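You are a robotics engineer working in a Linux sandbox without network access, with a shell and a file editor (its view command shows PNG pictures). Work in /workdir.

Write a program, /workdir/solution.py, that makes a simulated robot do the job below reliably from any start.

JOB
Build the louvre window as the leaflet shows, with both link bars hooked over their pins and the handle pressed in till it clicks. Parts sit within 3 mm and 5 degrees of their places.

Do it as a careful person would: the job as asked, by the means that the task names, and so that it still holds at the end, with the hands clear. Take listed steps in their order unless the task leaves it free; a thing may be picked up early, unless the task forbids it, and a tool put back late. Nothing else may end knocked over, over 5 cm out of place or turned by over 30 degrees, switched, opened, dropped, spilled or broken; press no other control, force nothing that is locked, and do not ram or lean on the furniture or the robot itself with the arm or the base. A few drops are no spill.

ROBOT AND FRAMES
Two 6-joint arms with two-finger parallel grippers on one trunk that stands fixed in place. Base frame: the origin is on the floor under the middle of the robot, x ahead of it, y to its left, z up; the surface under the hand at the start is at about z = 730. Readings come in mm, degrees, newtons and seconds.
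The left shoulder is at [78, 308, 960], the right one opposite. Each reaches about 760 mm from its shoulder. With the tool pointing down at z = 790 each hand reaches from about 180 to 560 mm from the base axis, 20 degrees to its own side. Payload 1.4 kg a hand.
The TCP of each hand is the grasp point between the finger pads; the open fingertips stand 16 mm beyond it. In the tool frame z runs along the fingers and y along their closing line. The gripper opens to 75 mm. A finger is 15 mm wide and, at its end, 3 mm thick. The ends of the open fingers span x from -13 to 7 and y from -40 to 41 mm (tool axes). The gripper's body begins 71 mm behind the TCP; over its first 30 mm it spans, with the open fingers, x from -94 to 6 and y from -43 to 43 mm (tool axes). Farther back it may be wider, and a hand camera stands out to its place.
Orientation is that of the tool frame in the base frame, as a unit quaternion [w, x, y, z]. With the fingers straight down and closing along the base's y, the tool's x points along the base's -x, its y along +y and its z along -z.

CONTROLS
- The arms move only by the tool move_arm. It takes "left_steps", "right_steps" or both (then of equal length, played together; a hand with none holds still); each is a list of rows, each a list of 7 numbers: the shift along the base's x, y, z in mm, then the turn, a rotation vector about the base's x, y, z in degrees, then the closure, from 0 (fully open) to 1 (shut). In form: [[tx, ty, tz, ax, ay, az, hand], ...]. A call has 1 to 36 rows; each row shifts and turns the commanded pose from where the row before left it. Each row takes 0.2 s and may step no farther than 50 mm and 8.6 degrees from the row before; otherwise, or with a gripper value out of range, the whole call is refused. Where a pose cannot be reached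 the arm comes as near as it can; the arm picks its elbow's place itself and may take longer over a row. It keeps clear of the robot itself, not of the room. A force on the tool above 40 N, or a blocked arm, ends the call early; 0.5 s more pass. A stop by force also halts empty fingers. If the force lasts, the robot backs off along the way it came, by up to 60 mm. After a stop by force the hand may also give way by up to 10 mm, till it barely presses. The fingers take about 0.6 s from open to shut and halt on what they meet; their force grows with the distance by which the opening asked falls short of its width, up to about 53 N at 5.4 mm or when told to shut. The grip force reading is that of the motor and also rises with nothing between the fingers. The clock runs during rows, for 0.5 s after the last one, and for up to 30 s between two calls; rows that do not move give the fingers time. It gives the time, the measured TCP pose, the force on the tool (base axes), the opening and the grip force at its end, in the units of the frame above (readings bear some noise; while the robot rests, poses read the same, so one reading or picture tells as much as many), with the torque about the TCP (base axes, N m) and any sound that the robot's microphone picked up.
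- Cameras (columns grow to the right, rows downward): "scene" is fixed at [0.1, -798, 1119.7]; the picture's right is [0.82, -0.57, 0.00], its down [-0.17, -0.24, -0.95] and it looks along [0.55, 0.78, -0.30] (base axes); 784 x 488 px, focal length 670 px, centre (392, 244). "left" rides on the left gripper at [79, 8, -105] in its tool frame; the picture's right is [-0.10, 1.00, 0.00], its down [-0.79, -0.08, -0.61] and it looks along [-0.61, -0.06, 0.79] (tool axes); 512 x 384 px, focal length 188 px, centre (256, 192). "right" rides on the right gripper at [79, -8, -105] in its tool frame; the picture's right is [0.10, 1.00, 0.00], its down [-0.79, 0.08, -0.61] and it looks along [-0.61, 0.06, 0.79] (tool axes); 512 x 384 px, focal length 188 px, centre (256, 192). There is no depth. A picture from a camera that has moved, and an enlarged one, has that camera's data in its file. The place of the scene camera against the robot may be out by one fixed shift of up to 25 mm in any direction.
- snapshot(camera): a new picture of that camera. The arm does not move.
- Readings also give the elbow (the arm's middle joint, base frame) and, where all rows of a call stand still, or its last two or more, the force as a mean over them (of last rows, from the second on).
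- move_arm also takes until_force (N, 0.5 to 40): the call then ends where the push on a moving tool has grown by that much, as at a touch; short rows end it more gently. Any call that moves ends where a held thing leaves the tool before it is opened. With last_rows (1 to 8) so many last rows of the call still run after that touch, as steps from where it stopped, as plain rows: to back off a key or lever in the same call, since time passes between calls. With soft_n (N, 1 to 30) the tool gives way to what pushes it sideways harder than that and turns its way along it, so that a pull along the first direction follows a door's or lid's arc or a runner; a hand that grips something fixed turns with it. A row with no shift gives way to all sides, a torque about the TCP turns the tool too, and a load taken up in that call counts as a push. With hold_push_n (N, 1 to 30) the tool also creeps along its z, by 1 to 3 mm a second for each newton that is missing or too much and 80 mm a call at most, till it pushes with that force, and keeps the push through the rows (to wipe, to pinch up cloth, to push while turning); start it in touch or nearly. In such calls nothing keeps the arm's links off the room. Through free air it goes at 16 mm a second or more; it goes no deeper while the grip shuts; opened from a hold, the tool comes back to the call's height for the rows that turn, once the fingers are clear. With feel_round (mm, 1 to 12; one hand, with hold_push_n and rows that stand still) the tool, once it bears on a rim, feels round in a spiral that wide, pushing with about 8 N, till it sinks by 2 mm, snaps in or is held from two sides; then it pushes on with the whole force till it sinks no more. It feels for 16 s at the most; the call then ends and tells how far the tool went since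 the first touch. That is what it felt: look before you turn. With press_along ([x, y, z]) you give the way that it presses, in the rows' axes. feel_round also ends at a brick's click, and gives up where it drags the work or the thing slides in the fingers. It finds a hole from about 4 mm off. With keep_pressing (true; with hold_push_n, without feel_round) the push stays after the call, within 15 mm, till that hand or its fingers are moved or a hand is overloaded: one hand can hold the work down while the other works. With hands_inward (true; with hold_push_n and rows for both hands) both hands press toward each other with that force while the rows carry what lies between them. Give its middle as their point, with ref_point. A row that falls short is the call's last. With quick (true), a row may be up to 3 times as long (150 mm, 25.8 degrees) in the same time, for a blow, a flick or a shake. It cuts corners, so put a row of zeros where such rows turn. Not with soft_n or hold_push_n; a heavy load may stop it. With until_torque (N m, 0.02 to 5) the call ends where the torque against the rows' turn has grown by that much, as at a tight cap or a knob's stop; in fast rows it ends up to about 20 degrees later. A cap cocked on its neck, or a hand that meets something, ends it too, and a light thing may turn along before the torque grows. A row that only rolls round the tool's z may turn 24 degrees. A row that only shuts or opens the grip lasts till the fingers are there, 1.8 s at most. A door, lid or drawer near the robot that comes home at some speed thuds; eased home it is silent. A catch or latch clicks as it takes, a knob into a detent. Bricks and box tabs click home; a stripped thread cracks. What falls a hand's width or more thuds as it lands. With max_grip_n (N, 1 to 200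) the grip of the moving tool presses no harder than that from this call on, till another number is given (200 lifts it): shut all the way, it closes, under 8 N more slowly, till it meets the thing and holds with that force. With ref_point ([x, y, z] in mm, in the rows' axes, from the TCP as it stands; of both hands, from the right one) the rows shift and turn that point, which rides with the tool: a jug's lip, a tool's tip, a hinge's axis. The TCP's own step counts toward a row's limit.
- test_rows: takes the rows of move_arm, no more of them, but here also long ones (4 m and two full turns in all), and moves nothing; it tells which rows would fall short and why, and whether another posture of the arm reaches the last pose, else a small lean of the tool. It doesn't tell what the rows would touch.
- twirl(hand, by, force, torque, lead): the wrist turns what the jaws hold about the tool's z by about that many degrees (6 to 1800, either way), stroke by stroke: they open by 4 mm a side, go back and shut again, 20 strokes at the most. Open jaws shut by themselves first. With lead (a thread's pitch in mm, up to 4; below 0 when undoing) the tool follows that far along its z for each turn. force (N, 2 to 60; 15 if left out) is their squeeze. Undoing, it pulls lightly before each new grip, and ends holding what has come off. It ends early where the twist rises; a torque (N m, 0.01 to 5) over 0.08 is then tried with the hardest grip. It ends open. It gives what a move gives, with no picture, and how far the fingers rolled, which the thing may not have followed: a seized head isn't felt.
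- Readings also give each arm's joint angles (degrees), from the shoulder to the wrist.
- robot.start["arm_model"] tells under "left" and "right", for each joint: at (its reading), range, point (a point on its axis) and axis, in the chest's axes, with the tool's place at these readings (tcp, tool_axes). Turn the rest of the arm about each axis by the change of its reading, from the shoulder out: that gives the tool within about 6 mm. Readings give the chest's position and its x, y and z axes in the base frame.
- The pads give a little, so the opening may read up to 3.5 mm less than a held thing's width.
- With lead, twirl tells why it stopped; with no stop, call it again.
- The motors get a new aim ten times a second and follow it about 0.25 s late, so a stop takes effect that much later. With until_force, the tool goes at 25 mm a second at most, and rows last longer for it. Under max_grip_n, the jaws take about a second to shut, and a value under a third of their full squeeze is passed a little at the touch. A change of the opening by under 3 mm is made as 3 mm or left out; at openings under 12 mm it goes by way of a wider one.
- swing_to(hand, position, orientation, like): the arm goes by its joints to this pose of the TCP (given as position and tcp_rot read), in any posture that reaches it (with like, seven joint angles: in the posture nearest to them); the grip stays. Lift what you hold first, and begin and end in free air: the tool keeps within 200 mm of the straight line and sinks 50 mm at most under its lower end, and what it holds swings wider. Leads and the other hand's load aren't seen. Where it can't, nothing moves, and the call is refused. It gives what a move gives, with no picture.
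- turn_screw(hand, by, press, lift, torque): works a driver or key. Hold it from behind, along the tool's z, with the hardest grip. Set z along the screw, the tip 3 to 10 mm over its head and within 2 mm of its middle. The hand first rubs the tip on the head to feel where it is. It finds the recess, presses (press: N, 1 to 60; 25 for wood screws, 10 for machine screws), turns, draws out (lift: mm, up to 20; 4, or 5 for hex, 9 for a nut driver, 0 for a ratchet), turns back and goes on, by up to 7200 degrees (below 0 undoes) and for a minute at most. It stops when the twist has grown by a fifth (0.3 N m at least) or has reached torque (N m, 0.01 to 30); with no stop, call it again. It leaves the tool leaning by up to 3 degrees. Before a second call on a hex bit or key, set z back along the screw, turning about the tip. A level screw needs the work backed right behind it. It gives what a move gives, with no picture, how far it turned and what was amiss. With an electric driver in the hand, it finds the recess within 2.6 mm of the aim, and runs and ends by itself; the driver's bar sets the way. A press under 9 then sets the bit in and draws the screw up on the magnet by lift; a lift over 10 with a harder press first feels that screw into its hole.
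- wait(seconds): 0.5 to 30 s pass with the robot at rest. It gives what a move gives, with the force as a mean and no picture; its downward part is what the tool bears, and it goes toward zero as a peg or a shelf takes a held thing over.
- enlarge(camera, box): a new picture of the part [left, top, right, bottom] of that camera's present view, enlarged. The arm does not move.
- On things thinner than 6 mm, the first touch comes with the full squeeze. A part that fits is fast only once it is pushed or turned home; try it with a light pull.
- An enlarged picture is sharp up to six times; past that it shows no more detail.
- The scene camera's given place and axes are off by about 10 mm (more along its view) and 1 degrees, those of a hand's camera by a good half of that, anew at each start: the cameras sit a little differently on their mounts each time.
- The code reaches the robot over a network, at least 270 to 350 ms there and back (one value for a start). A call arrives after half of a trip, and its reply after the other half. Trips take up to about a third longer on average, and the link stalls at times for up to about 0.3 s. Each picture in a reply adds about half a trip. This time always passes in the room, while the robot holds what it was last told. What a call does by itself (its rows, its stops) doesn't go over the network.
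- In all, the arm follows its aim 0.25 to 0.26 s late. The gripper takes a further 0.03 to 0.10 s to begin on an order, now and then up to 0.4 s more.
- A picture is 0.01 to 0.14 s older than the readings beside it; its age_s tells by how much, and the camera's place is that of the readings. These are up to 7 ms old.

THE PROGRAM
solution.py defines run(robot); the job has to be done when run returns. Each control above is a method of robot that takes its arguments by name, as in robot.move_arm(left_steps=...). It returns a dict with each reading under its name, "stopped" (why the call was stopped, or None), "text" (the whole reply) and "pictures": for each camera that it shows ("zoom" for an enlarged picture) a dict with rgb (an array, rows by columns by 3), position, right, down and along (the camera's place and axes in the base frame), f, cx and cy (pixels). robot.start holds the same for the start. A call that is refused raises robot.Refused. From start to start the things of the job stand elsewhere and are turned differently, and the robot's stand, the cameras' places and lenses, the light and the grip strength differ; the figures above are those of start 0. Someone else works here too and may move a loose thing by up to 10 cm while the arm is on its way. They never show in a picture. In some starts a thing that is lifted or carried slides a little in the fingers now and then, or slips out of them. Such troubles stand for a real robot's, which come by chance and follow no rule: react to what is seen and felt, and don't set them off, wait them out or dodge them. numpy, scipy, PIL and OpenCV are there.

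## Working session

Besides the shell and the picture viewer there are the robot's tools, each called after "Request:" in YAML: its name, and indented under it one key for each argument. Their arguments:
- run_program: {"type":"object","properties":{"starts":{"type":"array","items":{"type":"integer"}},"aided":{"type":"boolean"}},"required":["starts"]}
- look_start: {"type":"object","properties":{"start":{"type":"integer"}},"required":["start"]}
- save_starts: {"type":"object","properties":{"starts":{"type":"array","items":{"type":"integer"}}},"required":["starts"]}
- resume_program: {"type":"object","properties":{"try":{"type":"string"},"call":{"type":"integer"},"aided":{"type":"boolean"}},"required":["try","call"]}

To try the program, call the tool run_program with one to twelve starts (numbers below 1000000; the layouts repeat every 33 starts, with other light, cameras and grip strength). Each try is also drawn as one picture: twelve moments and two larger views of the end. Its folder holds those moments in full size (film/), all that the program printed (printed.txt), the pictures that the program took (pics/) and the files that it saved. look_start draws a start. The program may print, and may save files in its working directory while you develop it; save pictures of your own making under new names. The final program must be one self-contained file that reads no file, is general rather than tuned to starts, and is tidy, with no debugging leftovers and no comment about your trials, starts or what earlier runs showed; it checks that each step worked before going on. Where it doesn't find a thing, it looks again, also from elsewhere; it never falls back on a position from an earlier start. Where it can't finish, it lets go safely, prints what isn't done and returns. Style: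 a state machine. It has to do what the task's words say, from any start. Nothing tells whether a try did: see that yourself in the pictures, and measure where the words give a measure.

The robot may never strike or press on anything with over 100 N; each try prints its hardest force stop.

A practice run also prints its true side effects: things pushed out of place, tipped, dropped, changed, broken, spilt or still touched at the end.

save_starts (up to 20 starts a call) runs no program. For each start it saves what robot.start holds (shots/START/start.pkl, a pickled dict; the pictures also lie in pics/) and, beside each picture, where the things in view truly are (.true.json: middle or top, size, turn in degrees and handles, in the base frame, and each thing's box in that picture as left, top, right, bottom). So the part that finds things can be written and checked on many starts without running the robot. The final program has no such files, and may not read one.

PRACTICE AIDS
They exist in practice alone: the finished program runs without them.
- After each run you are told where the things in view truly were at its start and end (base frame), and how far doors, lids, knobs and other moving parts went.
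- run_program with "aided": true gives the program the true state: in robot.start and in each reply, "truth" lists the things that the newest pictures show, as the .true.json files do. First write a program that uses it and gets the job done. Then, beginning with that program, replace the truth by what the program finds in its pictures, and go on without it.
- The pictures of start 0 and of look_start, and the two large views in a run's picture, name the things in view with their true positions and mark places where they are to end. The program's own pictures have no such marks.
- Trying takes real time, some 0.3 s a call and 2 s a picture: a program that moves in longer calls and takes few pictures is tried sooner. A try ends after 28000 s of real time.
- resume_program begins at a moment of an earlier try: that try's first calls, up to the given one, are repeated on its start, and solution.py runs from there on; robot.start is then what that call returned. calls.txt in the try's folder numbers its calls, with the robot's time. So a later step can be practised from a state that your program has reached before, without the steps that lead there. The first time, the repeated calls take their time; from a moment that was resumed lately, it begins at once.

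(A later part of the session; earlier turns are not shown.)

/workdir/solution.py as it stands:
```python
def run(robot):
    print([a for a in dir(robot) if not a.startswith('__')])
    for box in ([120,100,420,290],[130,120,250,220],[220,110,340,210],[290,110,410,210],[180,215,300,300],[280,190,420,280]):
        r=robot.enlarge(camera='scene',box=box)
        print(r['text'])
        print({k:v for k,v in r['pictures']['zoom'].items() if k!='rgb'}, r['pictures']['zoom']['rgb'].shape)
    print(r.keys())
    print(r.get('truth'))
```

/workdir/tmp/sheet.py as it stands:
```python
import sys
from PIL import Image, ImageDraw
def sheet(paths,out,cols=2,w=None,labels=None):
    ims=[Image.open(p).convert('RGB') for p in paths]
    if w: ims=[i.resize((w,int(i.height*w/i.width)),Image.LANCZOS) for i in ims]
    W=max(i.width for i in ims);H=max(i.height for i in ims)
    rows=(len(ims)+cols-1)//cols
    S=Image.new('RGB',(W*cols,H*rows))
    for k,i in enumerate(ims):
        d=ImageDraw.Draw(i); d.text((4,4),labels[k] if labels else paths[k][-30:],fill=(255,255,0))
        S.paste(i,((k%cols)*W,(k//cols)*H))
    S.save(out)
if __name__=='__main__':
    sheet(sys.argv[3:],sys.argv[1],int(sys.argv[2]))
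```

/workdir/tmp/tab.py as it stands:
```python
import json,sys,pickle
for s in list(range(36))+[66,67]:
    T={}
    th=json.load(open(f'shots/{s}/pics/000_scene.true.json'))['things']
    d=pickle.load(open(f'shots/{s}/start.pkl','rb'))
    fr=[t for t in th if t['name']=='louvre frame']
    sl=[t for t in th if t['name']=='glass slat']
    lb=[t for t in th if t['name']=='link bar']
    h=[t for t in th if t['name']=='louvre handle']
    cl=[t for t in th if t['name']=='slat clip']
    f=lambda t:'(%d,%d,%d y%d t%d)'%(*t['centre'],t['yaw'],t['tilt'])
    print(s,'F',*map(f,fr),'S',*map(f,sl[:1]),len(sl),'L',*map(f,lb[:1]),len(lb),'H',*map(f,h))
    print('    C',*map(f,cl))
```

Request:
run_program:
  starts: [9]
  aided: true

```text
start 9: the program ran to its end; ended at 3 s after 6 calls; force stops 0; side effects: none; picture: runs/004_start9/film.png
truly, at the start (base frame, mm): louvre frame middle [372.0, 47.0, 761.0], turned -86.0 degrees; glass slat middle [412.0, 350.0, 786.0], turned 0.0 degrees; glass slat middle [412.0, 295.0, 786.0], turned 0.0 degrees; glass slat middle [412.0, 240.0, 786.0], turned 0.0 degrees; slat clip middle [352.0, -217.0, 744.0], turned 1.0 degrees; slat clip middle [277.0, -182.0, 738.0], turned 15.0 degrees; slat clip middle [511.0, -244.0, 781.0], turned -9.0 degrees; slat clip middle [527.0, -437.0, 738.0], turned 166.0 degrees; slat clip middle [611.0, -256.0, 738.0], turned -87.0 degrees; slat clip middle [473.0, -182.0, 744.0], turned 170.0 degrees; link bar middle [412.0, -297.0, 748.0], turned -90.0 degrees; link bar middle [412.0, -337.0, 748.0], turned -90.0 degrees; louvre handle middle [504.0, -207.0, 776.0], turned 90.0 degrees; blue mailer left inner wall middle [307.0, -495.0, 731.0], turned to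 0.0 degrees (shut 90.0, open 0.0); blue mailer left wall top middle [307.0, -526.0, 731.0], turned to 0.0 degrees (shut 90.0, open 0.0); blue mailer left front ear middle [224.0, -563.0, 731.0], turned to -0.0 degrees (shut 90.0, open 0.0)
truly, at the end (base frame, mm): louvre frame middle [372.0, 47.0, 761.0], turned -86.0 degrees; glass slat middle [412.0, 350.0, 786.0], turned 0.0 degrees; glass slat middle [412.0, 295.0, 786.0], turned 0.0 degrees; glass slat middle [412.0, 240.0, 786.0], turned 0.0 degrees; slat clip middle [352.0, -217.0, 744.0], turned 1.0 degrees; slat clip middle [277.0, -182.0, 738.0], turned 15.0 degrees; slat clip middle [511.0, -244.0, 781.0], turned -9.0 degrees; slat clip middle [527.0, -437.0, 738.0], turned 166.0 degrees; slat clip middle [611.0, -256.0, 738.0], turned -87.0 degrees; slat clip middle [473.0, -182.0, 744.0], turned 170.0 degrees; link bar middle [412.0, -297.0, 748.0], turned -90.0 degrees; link bar middle [412.0, -337.0, 748.0], turned -90.0 degrees; louvre handle middle [504.0, -207.0, 776.0], turned 90.0 degrees; blue mailer left inner wall middle [307.0, -495.0, 731.0], turned to 0.0 degrees (shut 90.0, open 0.0); blue mailer left wall top middle [307.0, -526.0, 731.0], turned to 0.0 degrees (shut 90.0, open 0.0); blue mailer left front ear middle [224.0, -563.0, 731.0], turned to -0.0 degrees (shut 90.0, open 0.0)
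truly, parts that move: blue mailer left inner wall turns from 90 (shut) to 0 (open) degrees: 0 at the start, 0 to 0 on the way, 0 at the end; blue mailer left wall top turns from 90 (shut) to 0 (open) degrees: 0 at the start, 0 to 0 on the way, 0 at the end; blue mailer left front ear turns from 90 (shut) to 0 (open) degrees: -0 at the start, -0 to -0 on the way, -0 at the end
cy of its own', 'truth', 'pictures'])
[{'name': 'louvre frame', 'centre': [372.0, 47.0, 761.0], 'size': [300.0, 306.0, 62.0], 'yaw': -86.0, 'tilt': 0, 'foot_top_z': [730.0, 792.0]}, {'name': 'glass slat', 'centre': [412.0, 350.0, 786.0], 'size': [211.0, 5.0, 100.0], 'yaw': 0.0, 'tilt': 0, 'foot_top_z': [736.0, 836.0]}, {'name': 'glass slat', 'centre': [412.0, 295.0, 786.0], 'size': [211.0, 5.0, 100.0], 'yaw': 0.0, 'tilt': 0, 'foot_top_z': [736.0, 836.0]}, {'name': 'glass slat', 'centre': [412.0, 240.0, 786.0], 'size': [211.0, 5.0, 100.0], 'yaw': 0.0, 'tilt': 0, 'foot_top_z': [736.0, 836.0]}, {'name': 'slat clip', 'centre': [352.0, -217.0, 744.0], 'size': [33.0, 16.0, 90.0], 'yaw': 1.0, 'tilt': 90, 'foot_top_z': [734.0, 754.0]}, {'name': 'slat clip', 'centre': [277.0, -182.0, 738.0], 'size': [33.0, 16.0, 90.0], 'yaw': 15.0, 'tilt': 90, 'foot_top_z': [728.0, 748.0]}, {'name': 'slat clip', 'centre': [511.0, -244.0, 781.0], 'size': [33.0, 16.0, 90.0], 'yaw': -9.0, 'tilt': 0, 'foot_top_z': [736.0, 826.0]}, {'name': 'slat clip', 'centre': [527.0, -437.0, 738.0], 'size': [33.0, 16.0, 90.0], 'yaw': 166.0, 'tilt': 90, 'foot_top_z': [728.0, 748.0]}, {'name': 'slat clip', 'centre': [611.0, -256.0, 738.0], 'size': [33.0, 16.0, 90.0], 'yaw': -87.0, 'tilt': 90, 'foot_top_z': [728.0, 748.0]}, {'name': 'slat clip', 'centre': [473.0, -182.0, 744.0], 'size': [33.0, 16.0, 90.0], 'yaw': 170.0, 'tilt': 90, 'foot_top_z':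 [734.0, 754.0]}, {'name': 'link bar', 'centre': [412.0, -297.0, 748.0], 'size': [4.0, 216.0, 24.0], 'yaw': -90.0, 'tilt': 0, 'foot_top_z': [736.0, 760.0]}, {'name': 'link bar', 'centre': [412.0, -337.0, 748.0], 'size': [4.0, 216.0, 24.0], 'yaw': -90.0, 'tilt': 0, 'foot_top_z': [736.0, 760.0]}, {'name': 'louvre handle', 'centre': [504.0, -207.0, 776.0], 'size': [18.0, 18.0, 79.0], 'yaw': 90.0, 'tilt': 0, 'foot_top_z': [736.0, 815.0]}, {'name': 'blue mailer left inner wall', 'centre': [307.0, -495.0, 731.0], 'handles': [[307.0, -476.0, 731.0]], 'moves': 'turns', 'axis': [1.0, 0.0, 0.0], 'pivot': [307.0, -522.0, 731.0], 'now': 0.0, 'shut_open': [90.0, 0.0]}, {'name': 'blue mailer left wall top', 'centre': [307.0, -526.0, 731.0], 'moves': 'turns', 'axis': [1.0, 0.0, 0.0], 'pivot': [307.0, -529.0, 731.0], 'now': 0.0, 'shut_open': [90.0, 0.0]}, {'name': 'blue mailer left front ear', 'centre': [224.0, -563.0, 731.0], 'handles': [[228.0, -543.0, 731.0]], 'moves': 'turns', 'axis': [1.0, 0.0, 0.0], 'pivot': [222.0, -588.0, 731.0], 'now': -0.0, 'shut_open': [90.0, 0.0]}]
```

```bash
cd /workdir; ls runs/004_start9 runs/004_start9/pics; head -c 2500 runs/004_start9/printed.txt; cat runs/004_start9/calls.txt; python3 tmp/sheet.py tmp/s1.png 2 runs/004_start9/pics/00[2-5]_zoom.png
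```

```text
runs/004_start9:
calls.txt
film
film.png
pics
printed.txt
solution.py

runs/004_start9/pics:
000_left.json
000_left.png
000_right.json
000_right.png
000_scene.json
000_scene.png
001_zoom.json
001_zoom.png
002_zoom.json
002_zoom.png
003_zoom.json
003_zoom.png
004_zoom.json
004_zoom.png
005_zoom.json
005_zoom.png
006_zoom.json
006_zoom.png
['Refused', '_answer', '_n', 'start']
2.57 times; it has an f, cx and cy of its own
{'position': array([  52.1,  754.4, 1045.4]), 'right': array([-0.8767, -0.481 ,  0.    ]), 'down': array([-0.112 ,  0.2041, -0.9725]), 'along': array([ 0.4678, -0.8526, -0.2328]), 'f': 1721.8, 'cx': 705.3, 'cy': 369.9, 'age_s': 0.078} (488, 784, 3)
4.88 times; it has an f, cx and cy of its own
{'position': array([  52.1,  754.4, 1045.4]), 'right': array([-0.8767, -0.481 ,  0.    ]), 'down': array([-0.112 ,  0.2041, -0.9725]), 'along': array([ 0.4678, -0.8526, -0.2328]), 'f': 3271.5, 'cx': 1377.8, 'cy': 605.1, 'age_s': 0.083} (488, 784, 3)
4.88 times; it has an f, cx and cy of its own
{'position': array([  52.1,  754.4, 1045.4]), 'right': array([-0.8767, -0.481 ,  0.    ]), 'down': array([-0.112 ,  0.2041, -0.9725]), 'along': array([ 0.4678, -0.8526, -0.2328]), 'f': 3271.5, 'cx': 938.6, 'cy': 653.9, 'age_s': 0.101} (488, 784, 3)
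4.88 times; it has an f, cx and cy of its own
{'position': array([  52.1,  754.4, 1045.4]), 'right': array([-0.8767, -0.481 ,  0.    ]), 'down': array([-0.112 ,  0.2041, -0.9725]), 'along': array([ 0.4678, -0.8526, -0.2328]), 'f': 3271.5, 'cx': 597.0, 'cy': 653.9, 'age_s': 0.073} (488, 784, 3)
5.74 times; it has an f, cx and cy of its own
{'position': array([  52.1,  754.4, 1045.4]), 'right': array([-0.8767, -0.481 ,  0.    ]), 'down': array([-0.112 ,  0.2041, -0.9725]), 'along': array([ 0.4678, -0.8526, -0.2328]), 'f': 3848.8, 'cx': 1264.7, 'cy': 166.5, 'age_s': 0.101} (488, 784, 3)
5.42 times; it has an f, cx and cy of its own
{'position': array([  52.1,  754.4, 1045.4]), 'right': array([-0.8767, -0.481 ,  0.    ]), 'down': array([-0.112 ,  0.2041, -0.9725]), 'along': array([ 0.4678, -0.8526, -0.2328]), 'f': 3635.0, 'cx': 619.7, 'cy': 292.8, 'age_s': 0.096} (488, 784, 3)
dict_keys(['stopped', 'text', '5.42 times; it has an f, cx and cy of its own', 'truth', 'pictures'])
[{'name': 'louvre frame', 'centre': [372.0, 47.0, 761.0], 'size': [300.0, 306.0, 62.0], 'yaw': -86.0, 'tilt': 0, 'foot_top_z': [730.0, 792.0]}, {'name': 'glass slat', 'centre': [412.0, 350.0, 786.0], 'size': [211.0, 5.0, 100.0], 'yaw': 0.0, 'tilt': 0, 'foot_top_z': [736.0, 836.0]}, {'name': 'glass slat', 'centre': [412.0, 295.0, 786.0], 'size': [211.0, 5.0, 100.0], 'yaw': 0.0, 'tilt': 0, 'foot_top_z': [736.0, 836.0]}, {'name': 'glass slat', 'centre': [412.0, 240.0, 786.0], 'size': [211.0, 5.0, 100.0], 'yaw': 0.0, 'tilt': 0, 'foot_top_z': [736.0, 836.0]}, {'name': 'slat clip', 'centr1 0.2 s enlarge
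2 0.7 s enlarge
3 1.1 s enlarge
4 1.5 s enlarge
5 1.9 s enlarge
6 2.4 s enlarge
```

View /workdir/tmp/s1.png

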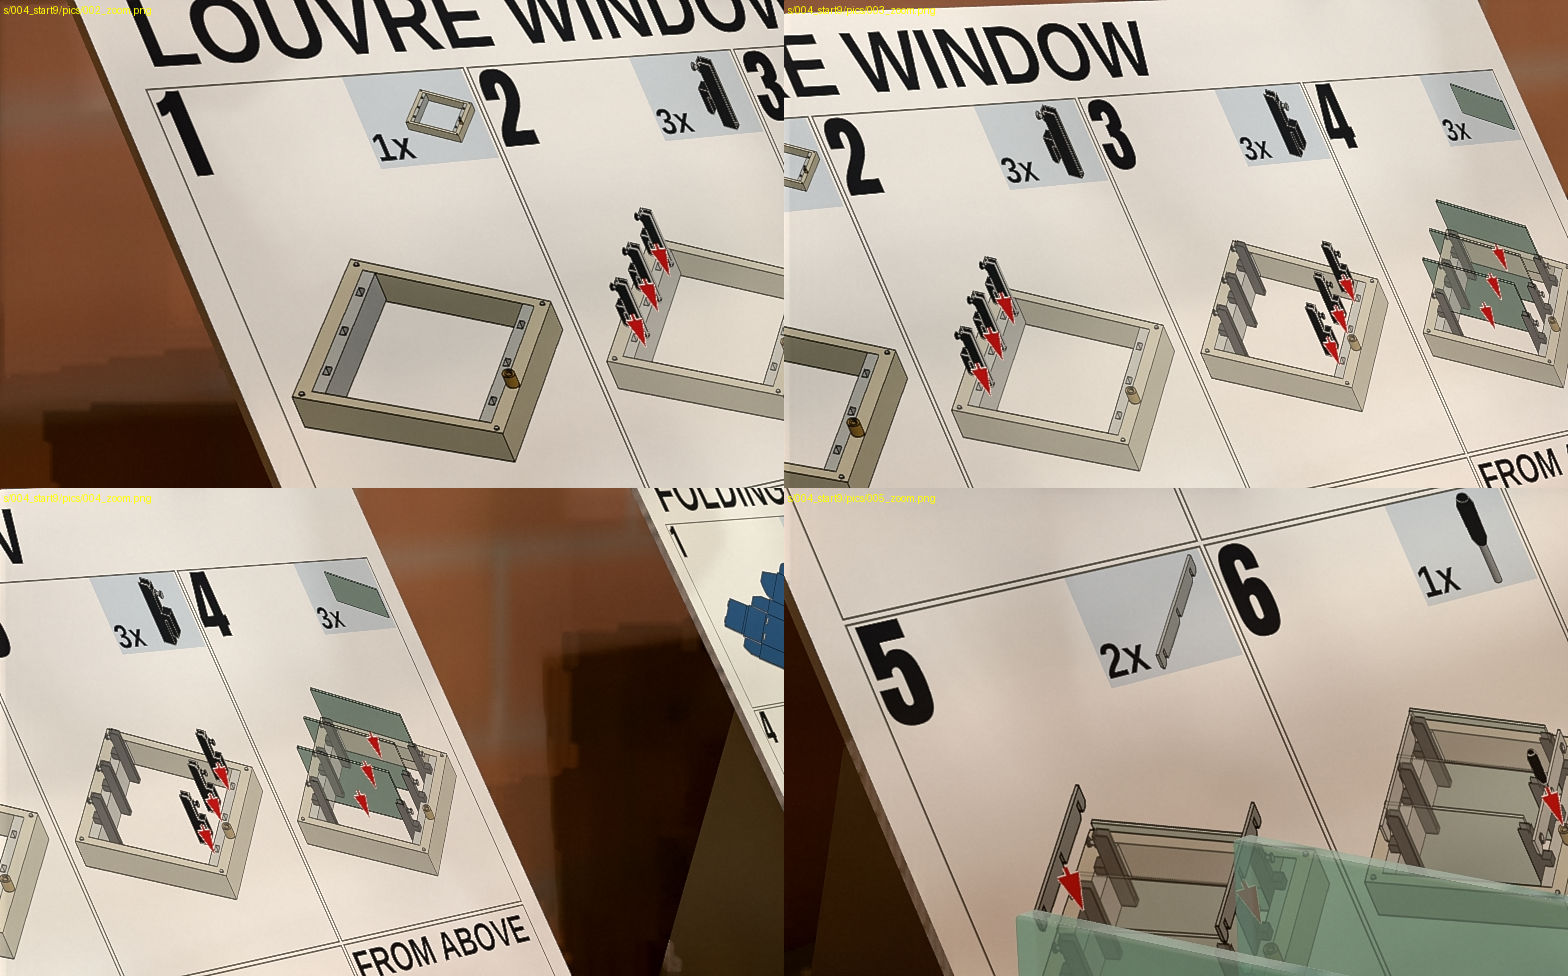

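```bash
cd /workdir; mkdir -p dev; cat > dev/base.py <<'E'
import numpy as np, time, pickle, os
from scipy.spatial.transform import Rotation as Rot
def q2R(q): return Rot.from_quat([q[1],q[2],q[3],q[0]]).as_matrix()
def R2q(R):
    x,y,z,w=Rot.from_matrix(R).as_quat(); return [float(w),float(x),float(y),float(z)]
def rv(v): return Rot.from_rotvec(np.radians(v)).as_matrix()
def torv(R): return np.degrees(Rot.from_matrix(R).as_rotvec())
DOWN=np.diag([-1.,1,-1])
class Arm:
    def __init__(s,robot,side):
        s.robot=robot;s.side=side;s.r=robot.start
        s.p,s.R=s.meas(); s.g=0.0
    def meas(s): return np.array(s.r[s.side+'_position']),q2R(s.r[s.side+'_tcp_rot'])
    def rows(s,p,R=None,g=None,step=30,turn=8,hold=0):
        R=s.R if R is None else R; g=s.g if g is None else g
        d=np.array(p)-s.p; w=torv(R@s.R.T)
        n=int(max(1,np.ceil(np.linalg.norm(d)/step),np.ceil(np.linalg.norm(w)/turn)))
        s.p=np.array(p,float);s.R=R;s.g=g
        return [[*map(float,d/n),*map(float,w/n),g]]*n+[[0,0,0,0,0,0,g]]*hold
    def go(s,p,R=None,g=None,step=30,turn=8,hold=0,**kw):
        t=time.time()
        s.r=s.robot.move_arm(**{s.side+'_steps':s.rows(p,R,g,step,turn,hold)},**kw)
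        mp,mR=s.meas()
        print(s.side,'go',np.round(s.p,1),'err',np.round(mp-s.p,1),np.round(torv(mR@s.R.T),1),'F',s.r[s.side+'_contact_force'],'w',s.r[s.side+'_width'],s.r['stopped'],list(s.r['pictures']),'rt %.1f'%(time.time()-t),'t',s.r['time'])
        return s.r
E
cat dev/base.py > solution.py; cat >> solution.py <<'E'
def run(robot):
    print(os.getcwd(), os.listdir('.'), os.path.exists('/workdir/dev/base.py'), os.cpu_count())
    A=Arm(robot,'right')
    r=A.go([330,-250,900],DOWN)
    print(r['text'])
    r=A.go([330,-250,900],DOWN)
    r=A.go([330,-250,900],DOWN,hold=4)
    r=A.go([440,-400,830],DOWN)
    t=time.time()
    robot.enlarge(camera='right',box=[128,60,384,252]); print(time.time()-t)
    r=A.go([440,-400,830],rv([0,0,40])@DOWN)
    r=A.go([380,-100,900],rv([0,0,40])@DOWN)
    r=A.go([380,-80,850],rv([0,0,40])@DOWN)
    robot.enlarge(camera='right',box=[128,60,384,252])
    print(robot.test_rows(right_steps=[[200,200,0,0,0,0,0]])['text'])
    t=time.time()
    r=robot.swing_to(hand='right',position=[380,-80,900],orientation=R2q(DOWN)); print(r['text'],time.time()-t)
    t=time.time()
    r=robot.snapshot(camera='right'); print(r['text'],time.time()-t)
    t=time.time()
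    r=robot.wait(seconds=0.5); print(r['text'],time.time()-t)
E
```

```text
(no output)
```

Request:
run_program:
  starts: [0]

```text
start 0: the program ran to its end; ended at 18 s after 13 calls; force stops 0; side effects: none; picture: runs/005_start0/film.png
truly, at the start (base frame, mm): louvre frame middle [416.0, 44.0, 761.0], turned -86.0 degrees; glass slat middle [462.0, 350.0, 786.0], turned 0.0 degrees; glass slat middle [462.0, 295.0, 786.0], turned 0.0 degrees; glass slat middle [462.0, 240.0, 786.0], turned 0.0 degrees; slat clip middle [600.0, -246.0, 740.0], turned -78.0 degrees; slat clip middle [252.0, -75.0, 746.0], turned -98.0 degrees; slat clip middle [300.0, -193.0, 751.0], turned -62.0 degrees; slat clip middle [350.0, -271.0, 740.0], turned -101.0 degrees; slat clip middle [275.0, -228.0, 738.0], turned -48.0 degrees; slat clip middle [483.0, -402.0, 738.0], turned 110.0 degrees; link bar middle [462.0, -297.0, 748.0], turned -90.0 degrees; link bar middle [462.0, -337.0, 748.0], turned -90.0 degrees; louvre handle middle [554.0, -207.0, 776.0], turned 90.0 degrees; green plug middle [280.0, 679.0, 738.0], turned 0.0 degrees; blue mailer left inner wall middle [357.0, -495.0, 731.0], turned to 0.0 degrees (shut 90.0, open 0.0); blue mailer left wall top middle [357.0, -526.0, 731.0], turned to 0.0 degrees (shut 90.0, open 0.0)
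truly, at the end (base frame, mm): louvre frame middle [416.0, 44.0, 761.0], turned -86.0 degrees; glass slat middle [462.0, 350.0, 786.0], turned 0.0 degrees; glass slat middle [462.0, 295.0, 786.0], turned 0.0 degrees; glass slat middle [462.0, 240.0, 786.0], turned 0.0 degrees; slat clip middle [600.0, -246.0, 740.0], turned -78.0 degrees; slat clip middle [252.0, -75.0, 746.0], turned -98.0 degrees; slat clip middle [300.0, -193.0, 751.0], turned -62.0 degrees; slat clip middle [350.0, -271.0, 740.0], turned -101.0 degrees; slat clip middle [275.0, -228.0, 738.0], turned -48.0 degrees; slat clip middle [483.0, -402.0, 738.0], turned 110.0 degrees; link bar middle [462.0, -297.0, 748.0], turned -90.0 degrees; link bar middle [462.0, -337.0, 748.0], turned -90.0 degrees; louvre handle middle [554.0, -207.0, 776.0], turned 90.0 degrees; green plug middle [280.0, 679.0, 738.0], turned 0.0 degrees; louvre leaflet middle [720.0, 20.0, 863.0], turned -93.0 degrees
truly, parts that move: blue mailer left inner wall turns from 90 (shut) to 0 (open) degrees: 0 at the start, 0 to 0 on the way, 0 at the end; blue mailer left wall top turns from 90 (shut) to 0 (open) degrees: 0 at the start, 0 to 0 on the way, 0 at the end; blue mailer left back ear turns from 90 (shut) to 0 (open) degrees: 0 at the start, 0 to 0 on the way, 0 at the end
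0.0]
chest position: [0.2, -0.0, 959.9]
chest axes: [[1.0, 0.0, 0.0], [0.0, 1.0, 0.0], [0.0, 0.0, 1.0]]
right go [ 330. -250.  900.] err [1.5 2.  3.9] [ 0.2 -0.2 -0.1] F [0.6, 0.1, 1.1] w 75.0 None [] rt 1.7 t 2.5
right go [ 330. -250.  900.] err [1.4 1.9 3.9] [ 0.2 -0.2 -0.1] F [-0.8, 0.0, 1.6] w 75.0 None [] rt 2.3 t 4.4
right go [ 440. -400.  830.] err [-0.7  1.2  2.3] [-0.3 -0.1 -0.2] F [-4.5, 0.7, -0.9] w 75.0 None [] rt 3.0 t 6.7
3.1392884254455566
right go [ 440. -400.  830.] err [-1.2 -1.3 -3.8] [-0.1  0.8 -0.2] F [4.1, -1.0, -1.3] w 75.0 None [] rt 2.8 t 9.1
right go [ 380. -100.  900.] err [-0.9  0.5  2. ] [0.6 0.1 0.2] F [-4.3, -2.4, -0.9] w 75.0 None [] rt 4.1 t 12.2
right go [380. -80. 850.] err [1.8 0.4 4.9] [ 0.9 -0.2  0.2] F [0.2, -0.2, 1.7] w 75.0 None [] rt 2.4 t 13.6
right hand would fall short: row 1 (row 1: joint 4 at its end (1 is at the shoulder); short by 194.0 mm and 0.0 degrees; no clear posture reaches the last pose from here)
time: 16.0
left_position: [286.9, 426.7, 961.8]
left_tcp_rot: [0.0, -0.002, 1.0, 0.005]
left_contact_force: [0.3, 0.2, -0.6]
left_ft_torque: [0.01, -0.01, -0.01]
left_width: 75.0
left_grasp_force: 0.0
left_joint angles: [-24.8, 5.8, 0.0, 102.7, 71.3, 90.6, -24.6]
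left_elbow: [102.1, 319.2, 1223.0]
right_position: [377.1, -79.9, 893.3]
right_tcp_rot: [-0.009, -0.003, 1.0, -0.005]
right_contact_force: [-0.6, 0.4, -2.9]
right_ft_torque: [0.07, -0.02, 0.06]
right_width: 75.0
right_grasp_force: 0.1
right_joint angles: [31.4, 37.0, 0.0, 75.4, 68.9, 90.0, 31.0]
right_elbow: [213.1, -206.9, 1170.9]
chest position: [0.2, -0.0, 959.9]
chest axes: [[1.0, 0.0, 0.0], [0.0, 1.0, 0.0], [0.0, 0.0, 1.0]] 1.5022592544555664
taken 1.6157150268554688
time: 17.9
left_position: [286.8, 426.7, 961.8]
left_tcp_rot: [0.0, -0.002, 1.0, 0.005]
left_contact_force: [0.2, 0.3, -0.1]
left_mean force: [-0.09, -0.18, -0.1]
left_ft_torque: [-0.05, 0.02, 0.0]
left_width: 75.0
left_grasp_force: 0.0
left_joint angles: [-24.8, 5.8, 0.0, 102.7, 71.3, 90.6, -24.6]
left_elbow: [102.1, 319.2, 1223.0]
right_position: [377.2, -79.8, 893.2]
right_tcp_rot: [-0.009, -0.003, 1.0, -0.005]
right_contact_force: [0.2, -0.5, -0.8]
right_mean force: [-0.25, 0.37, -1.32]
right_ft_torque: [0.04, -0.02, -0.02]
right_width: 75.0
right_grasp_force: 0.1
right_joint angles: [31.4, 37.0, 0.0, 75.4, 68.8, 90.0, 31.0]
right_elbow: [213.1, -206.9, 1170.9]
chest position: [0.2, -0.0, 959.9]
chest axes: [[1.0, 0.0, 0.0], [0.0, 1.0, 0.0], [0.0, 0.0, 1.0]] 2.139559507369995
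```

```bash
cd /workdir; head -c 900 runs/005_start0/printed.txt; ls runs/005_start0/pics; python3 tmp/sheet.py tmp/s1.png 2 runs/005_start0/pics/*_zoom.png
```

```text
/workdir/runs/005_start0 ['.link', 'solution.py', 'printed.txt', 'pics'] True 2
right go [ 330. -250.  900.] err [1.6 2.  4. ] [ 0.2 -0.2 -0.1] F [0.8, 0.5, 1.7] w 75.0 None [] rt 1.9 t 1.4
time: 1.4
left_position: [286.8, 426.7, 961.8]
left_tcp_rot: [0.0, -0.002, 1.0, 0.005]
left_contact_force: [0.7, 0.7, -0.1]
left_ft_torque: [0.0, 0.03, 0.03]
left_width: 75.0
left_grasp_force: 0.1
left_joint angles: [-24.8, 5.8, 0.0, 102.7, 71.3, 90.6, -24.6]
left_elbow: [102.1, 319.2, 1223.0]
right_position: [331.6, -248.0, 904.0]
right_tcp_rot: [0.002, 0.001, 1.0, 0.002]
right_contact_force: [0.8, 0.5, 1.7]
right_ft_torque: [0.02, 0.03, -0.05]
right_width: 75.0
right_grasp_force: 0.1
right_joint angles: [9.2, 12.5, 0.0, 108.1, 59.1, 89.8, 9.4]
right_elbow: [136.0, -288.0, 1218.0]
right joints allow a turn about the tool's z of: [110.0, -130.0]
chest position: [0.2, -0.0, 959.9]
chest axes: [[1.0, 0.000_left.json
000_left.png
000_right.json
000_right.png
000_scene.json
000_scene.png
006_zoom.json
006_zoom.png
011_zoom.json
011_zoom.png
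014_right.json
014_right.png
```

View /workdir/tmp/s1.png

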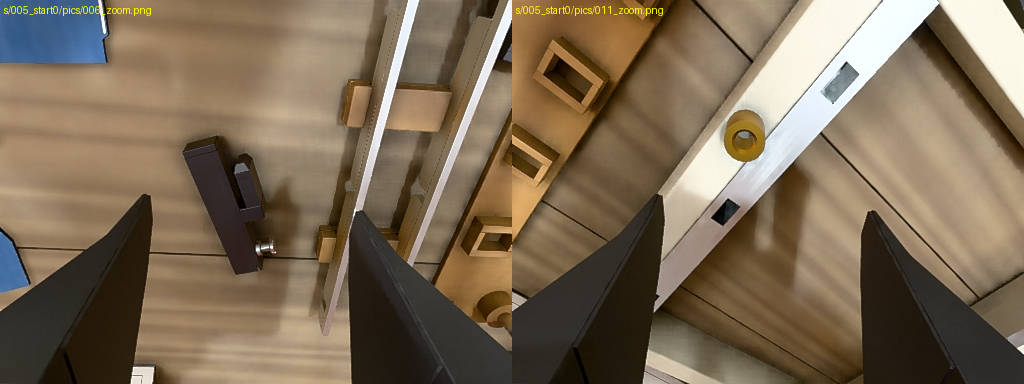

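```bash
cd /workdir
cat > tmp/k.py <<'E'
import pickle,numpy as np
for s in (0,1,2,5):
    d=pickle.load(open(f'shots/{s}/start.pkl','rb'))
    for side in ('left','right'):
        m=d['arm_model'][side]; P=np.array(m['point']);A=np.array(m['axis']);at=m['at']
        T=np.array(m['tool_axes']); tcp=np.array(m['tcp'])
        lat=A[1]; rad=np.cross(lat,[0,0,1])
        f=lambda p:np.round([(p-P[0])@rad,(p-P[0])@lat,p[2]],1)
        print(s,side,P[0],at,[f(p).tolist() for p in P[1:]], 'tcp',np.round(T@(P[6]-tcp),1),np.round(T@(P[5]-tcp),1), d['chest position'])
        c=d['pictures'][side]
        from scipy.spatial.transform import Rotation as Rot
        q=d[side+'_tcp_rot'];R=Rot.from_quat([*q[1:],q[0]]).as_matrix()
        print('   cam',np.round(R.T@(c['position']-d[side+'_position']),1),np.round(R.T@c['right'],3),np.round(R.T@c['along'],3),c['f'],c['cx'],c['cy'])
E
python3 tmp/k.py
```

```text
0 left [ 60.  300.  -40.9] [-24.79, 5.75, 0.0, 102.66, 71.34, 90.56, -24.57] [[20.0, -0.0, 0.0], [20.0, -0.0, 0.0], [46.5, 0.0, 262.7], [297.8, 0.0, 242.2], [337.7, -0.0, 168.4], [298.3, 0.3, 132.9]] tcp [ -44.    0. -131.] [ -79.9   16.5 -166.3] [0.2, -0.0, 959.9]
   cam [  79.9    7.7 -105. ] [-0.097  0.995 -0.002] [-0.61  -0.058  0.79 ] 188.0 256.0 192.0
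0 right [  60.  -300.   -40.9] [13.23, 9.27, 0.0, 98.3, 72.23, 89.59, 13.19] [[20.0, 0.0, 0.0], [20.0, 0.0, 0.0], [62.6, -0.0, 260.5], [314.2, 0.0, 243.8], [354.0, 0.0, 169.9], [314.6, 0.2, 134.5]] tcp [ -44.   -0. -131.] [ -82.5    9.  -166.3] [0.2, -0.0, 959.9]
   cam [  79.6   -8.1 -104.3] [ 0.099  0.995 -0.001] [-0.61   0.061  0.79 ] 188.0 256.0 192.0
1 left [ 60.  300.  -40.9] [-27.31, 5.3, 0.0, 103.27, 71.37, 90.68, -27.29] [[20.0, 0.0, 0.0], [20.0, 0.0, 0.0], [44.4, -0.1, 262.9], [295.8, -0.0, 241.7], [335.3, 0.1, 167.8], [295.9, 0.4, 132.4]] tcp [ -44.    0. -131.] [ -79.    18.2 -166.4] [0.2, -0.0, 959.8]
   cam [  78.5    7.9 -104.7] [-0.097  0.995  0.   ] [-0.611 -0.059  0.79 ] 188.0 256.0 192.0
1 right [  60.  -300.   -40.9] [-38.9, 4.33, 0.0, 104.13, 71.26, 90.45, -38.73] [[20.0, 0.1, 0.0], [20.0, 0.1, 0.0], [40.0, -0.0, 263.2], [291.3, 0.0, 242.6], [331.2, -0.0, 168.8], [291.9, -0.2, 133.3]] tcp [ -44.1    0.  -131. ] [ -74.8  -24.7 -166.3] [0.2, -0.0, 959.8]
   cam [  79.    -7.3 -104.2] [0.099 0.995 0.003] [-0.61   0.058  0.79 ] 188.0 256.0 192.0
2 left [ 60.  300.  -40.9] [-24.41, 5.79, 0.0, 102.71, 71.13, 90.47, -24.19] [[20.0, -0.1, 0.0], [20.0, -0.1, 0.0], [46.7, 0.0, 262.7], [298.1, 0.0, 241.8], [338.0, -0.0, 168.1], [298.7, 0.3, 132.5]] tcp [-4.40e+01 -1.00e-01 -1.31e+02] [ -80.1   16.2 -166.3] [-0.2, 0.0, 960.1]
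   cam [  78.8    6.9 -104.9] [-0.096  0.995  0.001] [-0.61 -0.06  0.79] 188.0 256.0 192.0
2 right [  60.  -300.   -40.9] [11.99, 7.59, 0.0, 100.24, 71.88, 89.57, 11.99] [[20.0, 0.0, 0.0], [20.0, 0.0, 0.0], [54.9, -0.0, 261.7], [306.5, 0.0, 243.8], [346.4, 0.0, 170.0], [307.1, 0.2, 134.5]] tcp [-4.40e+01 -1.00e-01 -1.31e+02] [ -82.7    8.2 -166.3] [-0.2, 0.0, 960.1]
   cam [  78.6   -8.2 -104.3] [0.099 0.995 0.   ] [-0.609  0.06   0.791] 188.0 256.0 192.0
5 left [ 60.  300.  -40.9] [-27.63, 5.62, 0.0, 90.9, 83.34, 90.57, -27.52] [[20.0, 0.0, 0.0], [20.0, 0.0, 0.0], [45.8, -0.0, 262.7], [296.1, 0.0, 294.5], [335.8, -0.0, 220.6], [296.3, 0.3, 185.2]] tcp [-4.400e+01 -1.000e-01 -1.309e+02] [ -79.    18.2 -166.2] [0.1, -0.1, 960.0]
   cam [  78.9    8.8 -104.9] [-0.096  0.995  0.   ] [-0.609 -0.059  0.791] 188.0 256.0 192.0
5 right [  60.  -300.   -40.9] [-38.68, 4.92, 0.0, 90.48, 84.25, 90.58, -38.39] [[20.0, -0.0, 0.0], [20.0, -0.0, 0.0], [42.6, 0.0, 263.0], [292.2, -0.0, 299.7], [332.2, -0.0, 225.9], [292.9, -0.4, 190.4]] tcp [ -44.    0. -131.] [ -75.   -24.6 -166.2] [0.1, -0.1, 960.0]
   cam [  79.5   -7.3 -103.6] [0.1   0.995 0.   ] [-0.61   0.061  0.79 ] 188.0 256.0 192.0
```

```bash
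cd /workdir; cat > dev/kin.py <<'E'
import numpy as np
from scipy.spatial.transform import Rotation as Rot
def Rx(a):
    c,s=np.cos(np.radians(a)),np.sin(np.radians(a)); return np.array([[1,0,0],[0,c,-s],[0,s,c]])
def Ry(a):
    c,s=np.cos(np.radians(a)),np.sin(np.radians(a)); return np.array([[c,0,s],[0,1,0],[-s,0,c]])
def Rz(a):
    c,s=np.cos(np.radians(a)),np.sin(np.radians(a)); return np.array([[c,-s,0],[s,c,0],[0,0,1]])
L1,L2,L3,OFF=264.0,252.24,73.9,13.76
WT=np.array([44.,0,166.3])
LO=np.array([-148,-88,2,-88,2,-118.]);HI=np.array([173,118,175,88,178,118.])
def base(side): return np.array([60.,-300 if side=='right' else 300,960.])
def fk(side,q):
    s=1 if side=='right' else -1
    A=Rz(s*q[0]); d=lambda a:A@np.array([np.sin(np.radians(a)),0,np.cos(np.radians(a))])
    sh=base(side)+A@[20,0,0]; el=sh+L1*d(q[1]); w1=el+L2*d(q[1]+q[2]-OFF); ph=q[1]+q[2]+q[3]
    W=w1+L3*d(ph); R=A@Ry(ph)@Rx(s*(q[4]-90))@Rz(s*q[5])
    return W+R@WT,R,(sh,el,w1,W)
def ik(side,p,R):
    s=1 if side=='right' else -1
    W=np.asarray(p)-R@WT-base(side); az=np.degrees(np.arctan2(W[1],W[0]))
    M=Rz(-az)@R
    psi=np.degrees(np.arcsin(np.clip(-M[1,2],-1,1))); ph=np.degrees(np.arctan2(M[0,2],M[2,2]))%360; rho=np.degrees(np.arctan2(M[1,0],M[1,1]))
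    r=np.hypot(W[0],W[1])-20-L3*np.sin(np.radians(ph)); z=W[2]-L3*np.cos(np.radians(ph))
    c=(r*r+z*z-L1*L1-L2*L2)/(2*L1*L2)
    if abs(c)>1: return None
    e=np.arccos(c); q2=np.degrees(np.arctan2(r,z)-np.arctan2(L2*np.sin(e),L1+L2*np.cos(e))); q4=np.degrees(e)+OFF
    q=np.array([s*az,q2,q4,ph-q2-q4,90+s*psi,s*rho])
    return q
def ok(q,m=0): return q is not None and (q>LO+m).all() and (q<HI-m).all()
def q6(r,side): 
    a=r[side+'_joint angles']; return np.array([a[0],a[1],a[3],a[4],a[5],a[6]])
E
cat > tmp/k.py <<'E'
import sys; sys.path.insert(0,'dev')
from kin import *; from base import *
for s in (0,1,2,5,9):
    d=pickle.load(open(f'shots/{s}/start.pkl','rb'))
    for side in ('left','right'):
        q=q6(d,side);p,R,_=fk(side,q)
        print(np.round(p-d[side+'_position'],1),np.round(torv(R@q2R(d[side+'_tcp_rot']).T),2),np.round(ik(side,p,R)-q,2))
E
python3 tmp/k.py
cat >> dev/base.py <<'E'
from kin import *
def cam_in_tool(r,side):
    c=r['pictures'][side]; R=q2R(r[side+'_tcp_rot'])
    return R.T@(c['position']-np.array(r[side+'_position'])), R.T@np.array([c['right'],c['down'],c['along']]).T
def proj(c,P):
    P=np.atleast_2d(P)-c['position']; z=P@c['along']
    return np.stack([c['cx']+c['f']*(P@c['right'])/z,c['cy']+c['f']*(P@c['down'])/z],-1)
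class Looker(Arm):
    def __init__(s,robot,side):
        super().__init__(robot,side); s.cp,s.cR=cam_in_tool(robot.start,side); s.log=[]
    def jgo(s,p,R,g=None):
        q0=ik(s.side,s.p,s.R);q1=ik(s.side,p,R); assert ok(q1),q1
        n=int(np.ceil(max(np.abs(q1-q0).max()/5,np.linalg.norm(p-s.p)/35,np.linalg.norm(torv(R@s.R.T))/6,1)))
        rows=[]
        for k in range(1,n+1):
            pp,RR,_=fk(s.side,q0+(q1-q0)*k/n); pp=s.p+(p-s.p)/(n-k+1)
            rows+=s.rows(pp,RR,g,step=49,turn=8.5)
        for k in range(0,len(rows),36): s.r=s.robot.move_arm(**{s.side+'_steps':rows[k:k+36]})
        mp,mR=s.meas(); print('jgo',np.round(q1),np.round(mp-s.p,1),s.r['stopped'])
    def cam(s):
        p,R=s.meas(); C=R@s.cR
        return dict(position=p+R@s.cp,right=C[:,0],down=C[:,1],along=C[:,2],f=188.,cx=256.,cy=192.)
    def pose_for(s,T,R,D,v=-25):
        ray=R@s.cR@Rx(-v)@[0,0,1]
        return np.array(T)-D*ray-R@s.cp
    def zoom(s,T,w,tag=''):
        u,v=proj(s.cam(),T)[0]; h=w*0.75
        l=int(np.clip(u-w/2,0,512-w));t=int(np.clip(v-h/2,0,384-h))
        r=s.robot.enlarge(camera=s.side,box=[l,t,int(l+w),int(t+h)]); s.save(r['pictures']['zoom'],r,tag); return r
    def snap(s,tag=''):
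        r=s.robot.snapshot(camera=s.side); s.save(r['pictures'][s.side],r,tag); return r
    def save(s,pic,r,tag):
        s.log.append(dict(tag=tag,pic=pic,side=s.side,read={k:v for k,v in s.r.items() if k.startswith(s.side)},truth=r.get('truth')))
        pickle.dump(s.log,open('log_%s.pkl'%s.side,'wb'))
E
cat > solution.py <<'E'
import sys; sys.path.insert(0,'/workdir/dev')
from base import *
def run(robot):
    A=Looker(robot,'right')
    def look(T,yaw,pitch,D,w,tag,roll=0,v=-18):
        R=Rz(yaw)@Ry(-pitch)@Rx(roll)@DOWN
        p=A.pose_for(T,R,D,v)
        print(tag,np.round(p))
        if not ok(ik('right',p,R),2): print('no reach',ik('right',p,R)); return
        A.jgo(A.p+[0,0,max(0,890-A.p[2])],A.R); A.jgo(np.array([p[0],p[1],max(p[2],890)]),R); A.jgo(p,R)
        A.zoom(T,w,tag)
    c=[527,-437,738]
    look(c,-14,-18,190,128,'lying top')
    look(c,-14,15,190,128,'lying from front')
    look(c,-100,10,190,128,'lying side')
    look(c,76,10,190,128,'lying side2')
    c=[277,-182,738]
    look(c,15,-18,190,128,'lying2 top')
    look(c,105,10,190,128,'lying2 side')
    look(c,-75,10,190,128,'lying2 side')
    c=[511,-244,781]
    look(c,0,30,230,128,'standing')
    look(c,70,30,230,128,'standing')
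    look(c,-70,30,230,128,'standing')
    look([511,-244,826],0,-10,180,86,'standing top')
    look([504,-207,776],0,30,230,128,'handle')
    look([412,-317,748],80,20,250,256,'bars')
    look([412,-207,736],0,-18,260,256,'tray')
    look([330,-75,775],0,-18,170,128,'socket')
    look([372,47,775],30,-10,340,256,'frame')
    look([690,20,863],35,40,350,300,'leaflet')
E
```

```text
[-0.2  0.1 -0.1] [ 0.06  0.07 -0.03] [-0.  0. -0.  0.  0. -0.]
[ 0.1 -0.2  0.1] [-0.02  0.01  0.  ] [ 0.  0.  0. -0.  0.  0.]
[-0.2 -0.2 -0.1] [ 0.05 -0.02 -0.  ] [ 0. -0.  0. -0.  0.  0.]
[-0.  -0.   0.4] [-0.12 -0.03  0.03] [ 0.  0. -0.  0.  0.  0.]
[0.4 0.1 0.1] [ 0.05 -0.04 -0.03] [-0. -0. -0.  0.  0.  0.]
[ 0.2 -0.1  0.3] [-0.    0.02  0.  ] [ 0. -0. -0.  0.  0.  0.]
[ 0.2 -0.   0. ] [ 0.05 -0.01 -0.01] [-0.  0. -0.  0.  0. -0.]
[-0.4  0.   0.1] [0.03 0.02 0.04] [-0.  0.  0. -0.  0. -0.]
[-0.   0.1  0.4] [-0.05 -0.01  0.13] [ 0. -0.  0. -0.  0.  0.]
[ 0.2 -0.   0. ] [ 0.06 -0.01  0.11] [ 0. -0.  0. -0.  0. -0.]
```

Request:
run_program:
  starts: [9]
  aided: true

```text
start 9: the program crashed; ended at 85 s after 45 calls; force stops 0; side effects: none; picture: runs/006_start9/film.png
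truly, at the start (base frame, mm): louvre frame middle [372.0, 47.0, 761.0], turned -86.0 degrees; glass slat middle [412.0, 350.0, 786.0], turned 0.0 degrees; glass slat middle [412.0, 295.0, 786.0], turned 0.0 degrees; glass slat middle [412.0, 240.0, 786.0], turned 0.0 degrees; slat clip middle [352.0, -217.0, 744.0], turned 1.0 degrees; slat clip middle [277.0, -182.0, 738.0], turned 15.0 degrees; slat clip middle [511.0, -244.0, 781.0], turned -9.0 degrees; slat clip middle [527.0, -437.0, 738.0], turned 166.0 degrees; slat clip middle [611.0, -256.0, 738.0], turned -87.0 degrees; slat clip middle [473.0, -182.0, 744.0], turned 170.0 degrees; link bar middle [412.0, -297.0, 748.0], turned -90.0 degrees; link bar middle [412.0, -337.0, 748.0], turned -90.0 degrees; louvre handle middle [504.0, -207.0, 776.0], turned 90.0 degrees; blue mailer left inner wall middle [307.0, -495.0, 731.0], turned to 0.0 degrees (shut 90.0, open 0.0); blue mailer left wall top middle [307.0, -526.0, 731.0], turned to 0.0 degrees (shut 90.0, open 0.0); blue mailer left front ear middle [224.0, -563.0, 731.0], turned to -0.0 degrees (shut 90.0, open 0.0)
truly, at the end (base frame, mm): louvre frame middle [372.0, 47.0, 761.0], turned -86.0 degrees; glass slat middle [412.0, 350.0, 786.0], turned 0.0 degrees; glass slat middle [412.0, 295.0, 786.0], turned 0.0 degrees; glass slat middle [412.0, 240.0, 786.0], turned 0.0 degrees; slat clip middle [352.0, -217.0, 744.0], turned 1.0 degrees; slat clip middle [277.0, -182.0, 738.0], turned 15.0 degrees; slat clip middle [511.0, -244.0, 781.0], turned -9.0 degrees; slat clip middle [527.0, -437.0, 738.0], turned 166.0 degrees; slat clip middle [611.0, -256.0, 738.0], turned -87.0 degrees; slat clip middle [473.0, -182.0, 744.0], turned 170.0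 degrees; link bar middle [412.0, -297.0, 748.0], turned -90.0 degrees; link bar middle [412.0, -337.0, 748.0], turned -90.0 degrees; louvre handle middle [504.0, -207.0, 776.0], turned 90.0 degrees; blue mailer left inner wall middle [307.0, -495.0, 731.0], turned to 0.0 degrees (shut 90.0, open 0.0); blue mailer left wall top middle [307.0, -526.0, 731.0], turned to 0.0 degrees (shut 90.0, open 0.0); blue mailer left back ear middle [390.0, -563.0, 731.0], turned to 0.0 degrees (shut 90.0, open 0.0)
truly, parts that move: blue mailer left inner wall turns from 90 (shut) to 0 (open) degrees: 0 at the start, 0 to 0 on the way, 0 at the end; blue mailer left wall top turns from 90 (shut) to 0 (open) degrees: 0 at the start, 0 to 0 on the way, 0 at the end; blue mailer left front ear turns from 90 (shut) to 0 (open) degrees: -0 at the start, -0 to -0 on the way, -0 at the end; blue mailer left lid wing turns from 90 (shut) to 0 (open) degrees: 0 at the start, 0 to 0 on the way, 0 at the end; blue mailer left back ear turns from 90 (shut) to 0 (open) degrees: 0 at the start, 0 to 0 on the way, 0 at the end; blue mailer left outer wall turns from 90 (shut) to 0 (open) degrees: -0 at the start, -0 to -0 on the way, -0 at the end
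] None
jgo [ 32.  -2. 127.  53.  80. -72.] [-8.5 -1.6 -5.6] None
jgo [ 32.   7. 137.  33.  80. -72.] [-7.8 -0.5 -1.9] None
lying2 side [ 279. -183.  814.]
jgo [ 32.  -2. 127.  53.  80. -72.] [-11.7  -4.   -8.3] None
jgo [ 25.  -2. 126.  57. 100. 100.] [-10.8  -1.4  -6.1] None
jgo [ 25.   8. 136.  38. 100. 100.] [-10.   -0.7  -2.6] None
standing [ 456. -244.  879.]
jgo [ 25.  -2. 126.  57. 100. 100.] [-13.5  -3.   -9. ] None
jgo [  9.  14. 112.  24.  95.   8.] [-15.8  -2.   -4.4] None
jgo [  9.  15. 113.  22.  95.   8.] [-11.4  -1.    0.3] None
standing [ 492. -295.  879.]
jgo [  9.  14. 112.  24.  95.   8.] [-16.7  -1.9 -10.2] None
jgo [ -5.  32.  84.  55.  61. -73.] [-13.6  -2.1  -3.7] None
jgo [ -5.  33.  85.  53.  61. -73.] [-10.3  -2.2   1.2] None
standing [ 493. -193.  879.]
jgo [ -5.  32.  84.  55.  61. -73.] [-14.9  -2.   -8.2] None
jgo [ 20.  41.  70.  69. 120.  90.] [-13.6  -3.   -9.5] None
jgo [ 20.  41.  72.  67. 120.  90.] [-12.1  -2.6  -5.3] None
standing top [ 541. -242.  887.]
no reach None
handle [ 449. -207.  874.]
jgo [ 20.  41.  70.  69. 120.  90.] [-15.9  -3.6 -12.6] None
jgo [ 15.  15. 111.  25.  98.  13.] [-12.8  -4.9  -8.1] None
jgo [ 15.  16. 113.  22.  98.  13.] [-9.6 -4.   0.7] None
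bars [ 404. -366.  869.]
jgo [ 15.  15. 111.  25.  98.  13.] [-15.7  -5.2 -12. ] None
jgo [-13.  20. 100.  61.  70. -94.] [-12.1  -1.7  -6.7] None
jgo [-13.  22. 103.  56.  70. -94.] [-11.4  -2.8   0.3] None
tray [ 447. -208.  872.]
no reach [10.87013017 65.52835255 34.20019875 97.96879693 86.65916676 10.34989151]
socket [368. -73. 821.]
jgo [-13.  20. 100.  61.  70. -94.] [-17.5  -1.2 -11.8] None
Traceback (most recent call last):
  File "solution.py", line 29, in run
    look([330,-75,775],0,-18,170,128,'socket')
    ~~~~^^^^^^^^^^^^^^^^^^^^^^^^^^^^^^^^^^^^^^
  File "solution.py", line 10, in look
    A.jgo(A.p+[0,0,max(0,890-A.p[2])],A.R); A.jgo(np.array([p[0],p[1],max(p[2],890)]),R); A.jgo(p,R)
                                            ~~~~~^^^^^^^^^^^^^^^^^^^^^^^^^^^^^^^^^^^^^^^
  File "/workdir/dev/base.py", line 37, in jgo
    q0=ik(s.side,s.p,s.R);q1=ik(s.side,p,R); assert ok(q1),q1
                                                    ~~^^^^
AssertionError: [29.54323954 52.53376239 54.61548534 88.63501723 81.2356931  28.32598934]
```

```bash
cd /workdir; head -32 runs/006_start9/printed.txt; cat > tmp/showlog.py <<'E'
import sys,pickle; sys.path.insert(0,'tmp')
from PIL import Image, ImageDraw
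import numpy as np
L=pickle.load(open(sys.argv[1],'rb')); idx=[int(a) for a in sys.argv[4:]] or range(len(L))
cols=int(sys.argv[2]); gam=float(sys.argv[3])
ims=[]
for k in idx:
    a=(255*(L[k]['pic']['rgb']/255.)**gam).astype('uint8'); i=Image.fromarray(a); ImageDraw.Draw(i).text((4,4),'%d %s'%(k,L[k]['tag']),fill=(255,255,0)); ims.append(i)
W=max(i.width for i in ims);H=max(i.height for i in ims)
S=Image.new('RGB',(W*cols,H*((len(ims)+cols-1)//cols)))
for k,i in enumerate(ims): S.paste(i,((k%cols)*W,(k//cols)*H))
S.save('tmp/s1.png')
E
python3 tmp/showlog.py runs/006_start9/log_right.pkl 3 0.6
```

```text
lying top [ 564. -444.  804.]
no reach None
lying from front [ 523. -434.  814.]
jgo [-39.   4.  92.  83.  91. -39.] [0.1 0.  0. ] None
jgo [-16.  46.  60.  59.  89.  -2.] [-3.8 -1.9  3.2] None
jgo [-16.  50.  71.  44.  89.  -2.] [ 1.2 -3.4  7.5] None
lying side [ 528. -439.  814.]
jgo [-16.  46.  60.  59.  89.  -2.] [-2.5 -2.3 -8.5] None
jgo [-18.  56.  42.  81. 100.  82.] [-1.4  1.1  0.4] None
jgo [-18.  57.  58.  64. 100.  82.] [ 1.2 -0.8  8.1] None
lying side2 [ 526. -435.  814.]
jgo [-18.  56.  42.  81. 100.  82.] [-2.3  1.6 -5.4] None
jgo [-14.  54.  45.  81.  80. -90.] [-11.4  -2.5  -7.2] None
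jgo [-14.  55.  60.  65.  80. -90.] [-11.6  -2.6  -8.1] None
lying2 top [ 313. -171.  804.]
jgo [-14.  54.  45.  81.  80. -90.] [-10.1  -2.3  -1.5] None
jgo [24. 32. 90. 76. 87.  9.] [-7.4 -2.  -8.1] None
jgo [24. 40. 98. 60. 87.  9.] [-8.6 -1.4 -1.8] None
lying2 side [ 275. -181.  814.]
jgo [24. 32. 90. 76. 87.  9.] [-12.6  -3.2 -10.2] None
jgo [ 32.  -2. 127.  53.  80. -72.] [-8.5 -1.6 -5.6] None
jgo [ 32.   7. 137.  33.  80. -72.] [-7.8 -0.5 -1.9] None
lying2 side [ 279. -183.  814.]
jgo [ 32.  -2. 127.  53.  80. -72.] [-11.7  -4.   -8.3] None
jgo [ 25.  -2. 126.  57. 100. 100.] [-10.8  -1.4  -6.1] None
jgo [ 25.   8. 136.  38. 100. 100.] [-10.   -0.7  -2.6] None
standing [ 456. -244.  879.]
jgo [ 25.  -2. 126.  57. 100. 100.] [-13.5  -3.   -9. ] None
jgo [  9.  14. 112.  24.  95.   8.] [-15.8  -2.   -4.4] None
jgo [  9.  15. 113.  22.  95.   8.] [-11.4  -1.    0.3] None
standing [ 492. -295.  879.]
jgo [  9.  14. 112.  24.  95.   8.] [-16.7  -1.9 -10.2] None
```

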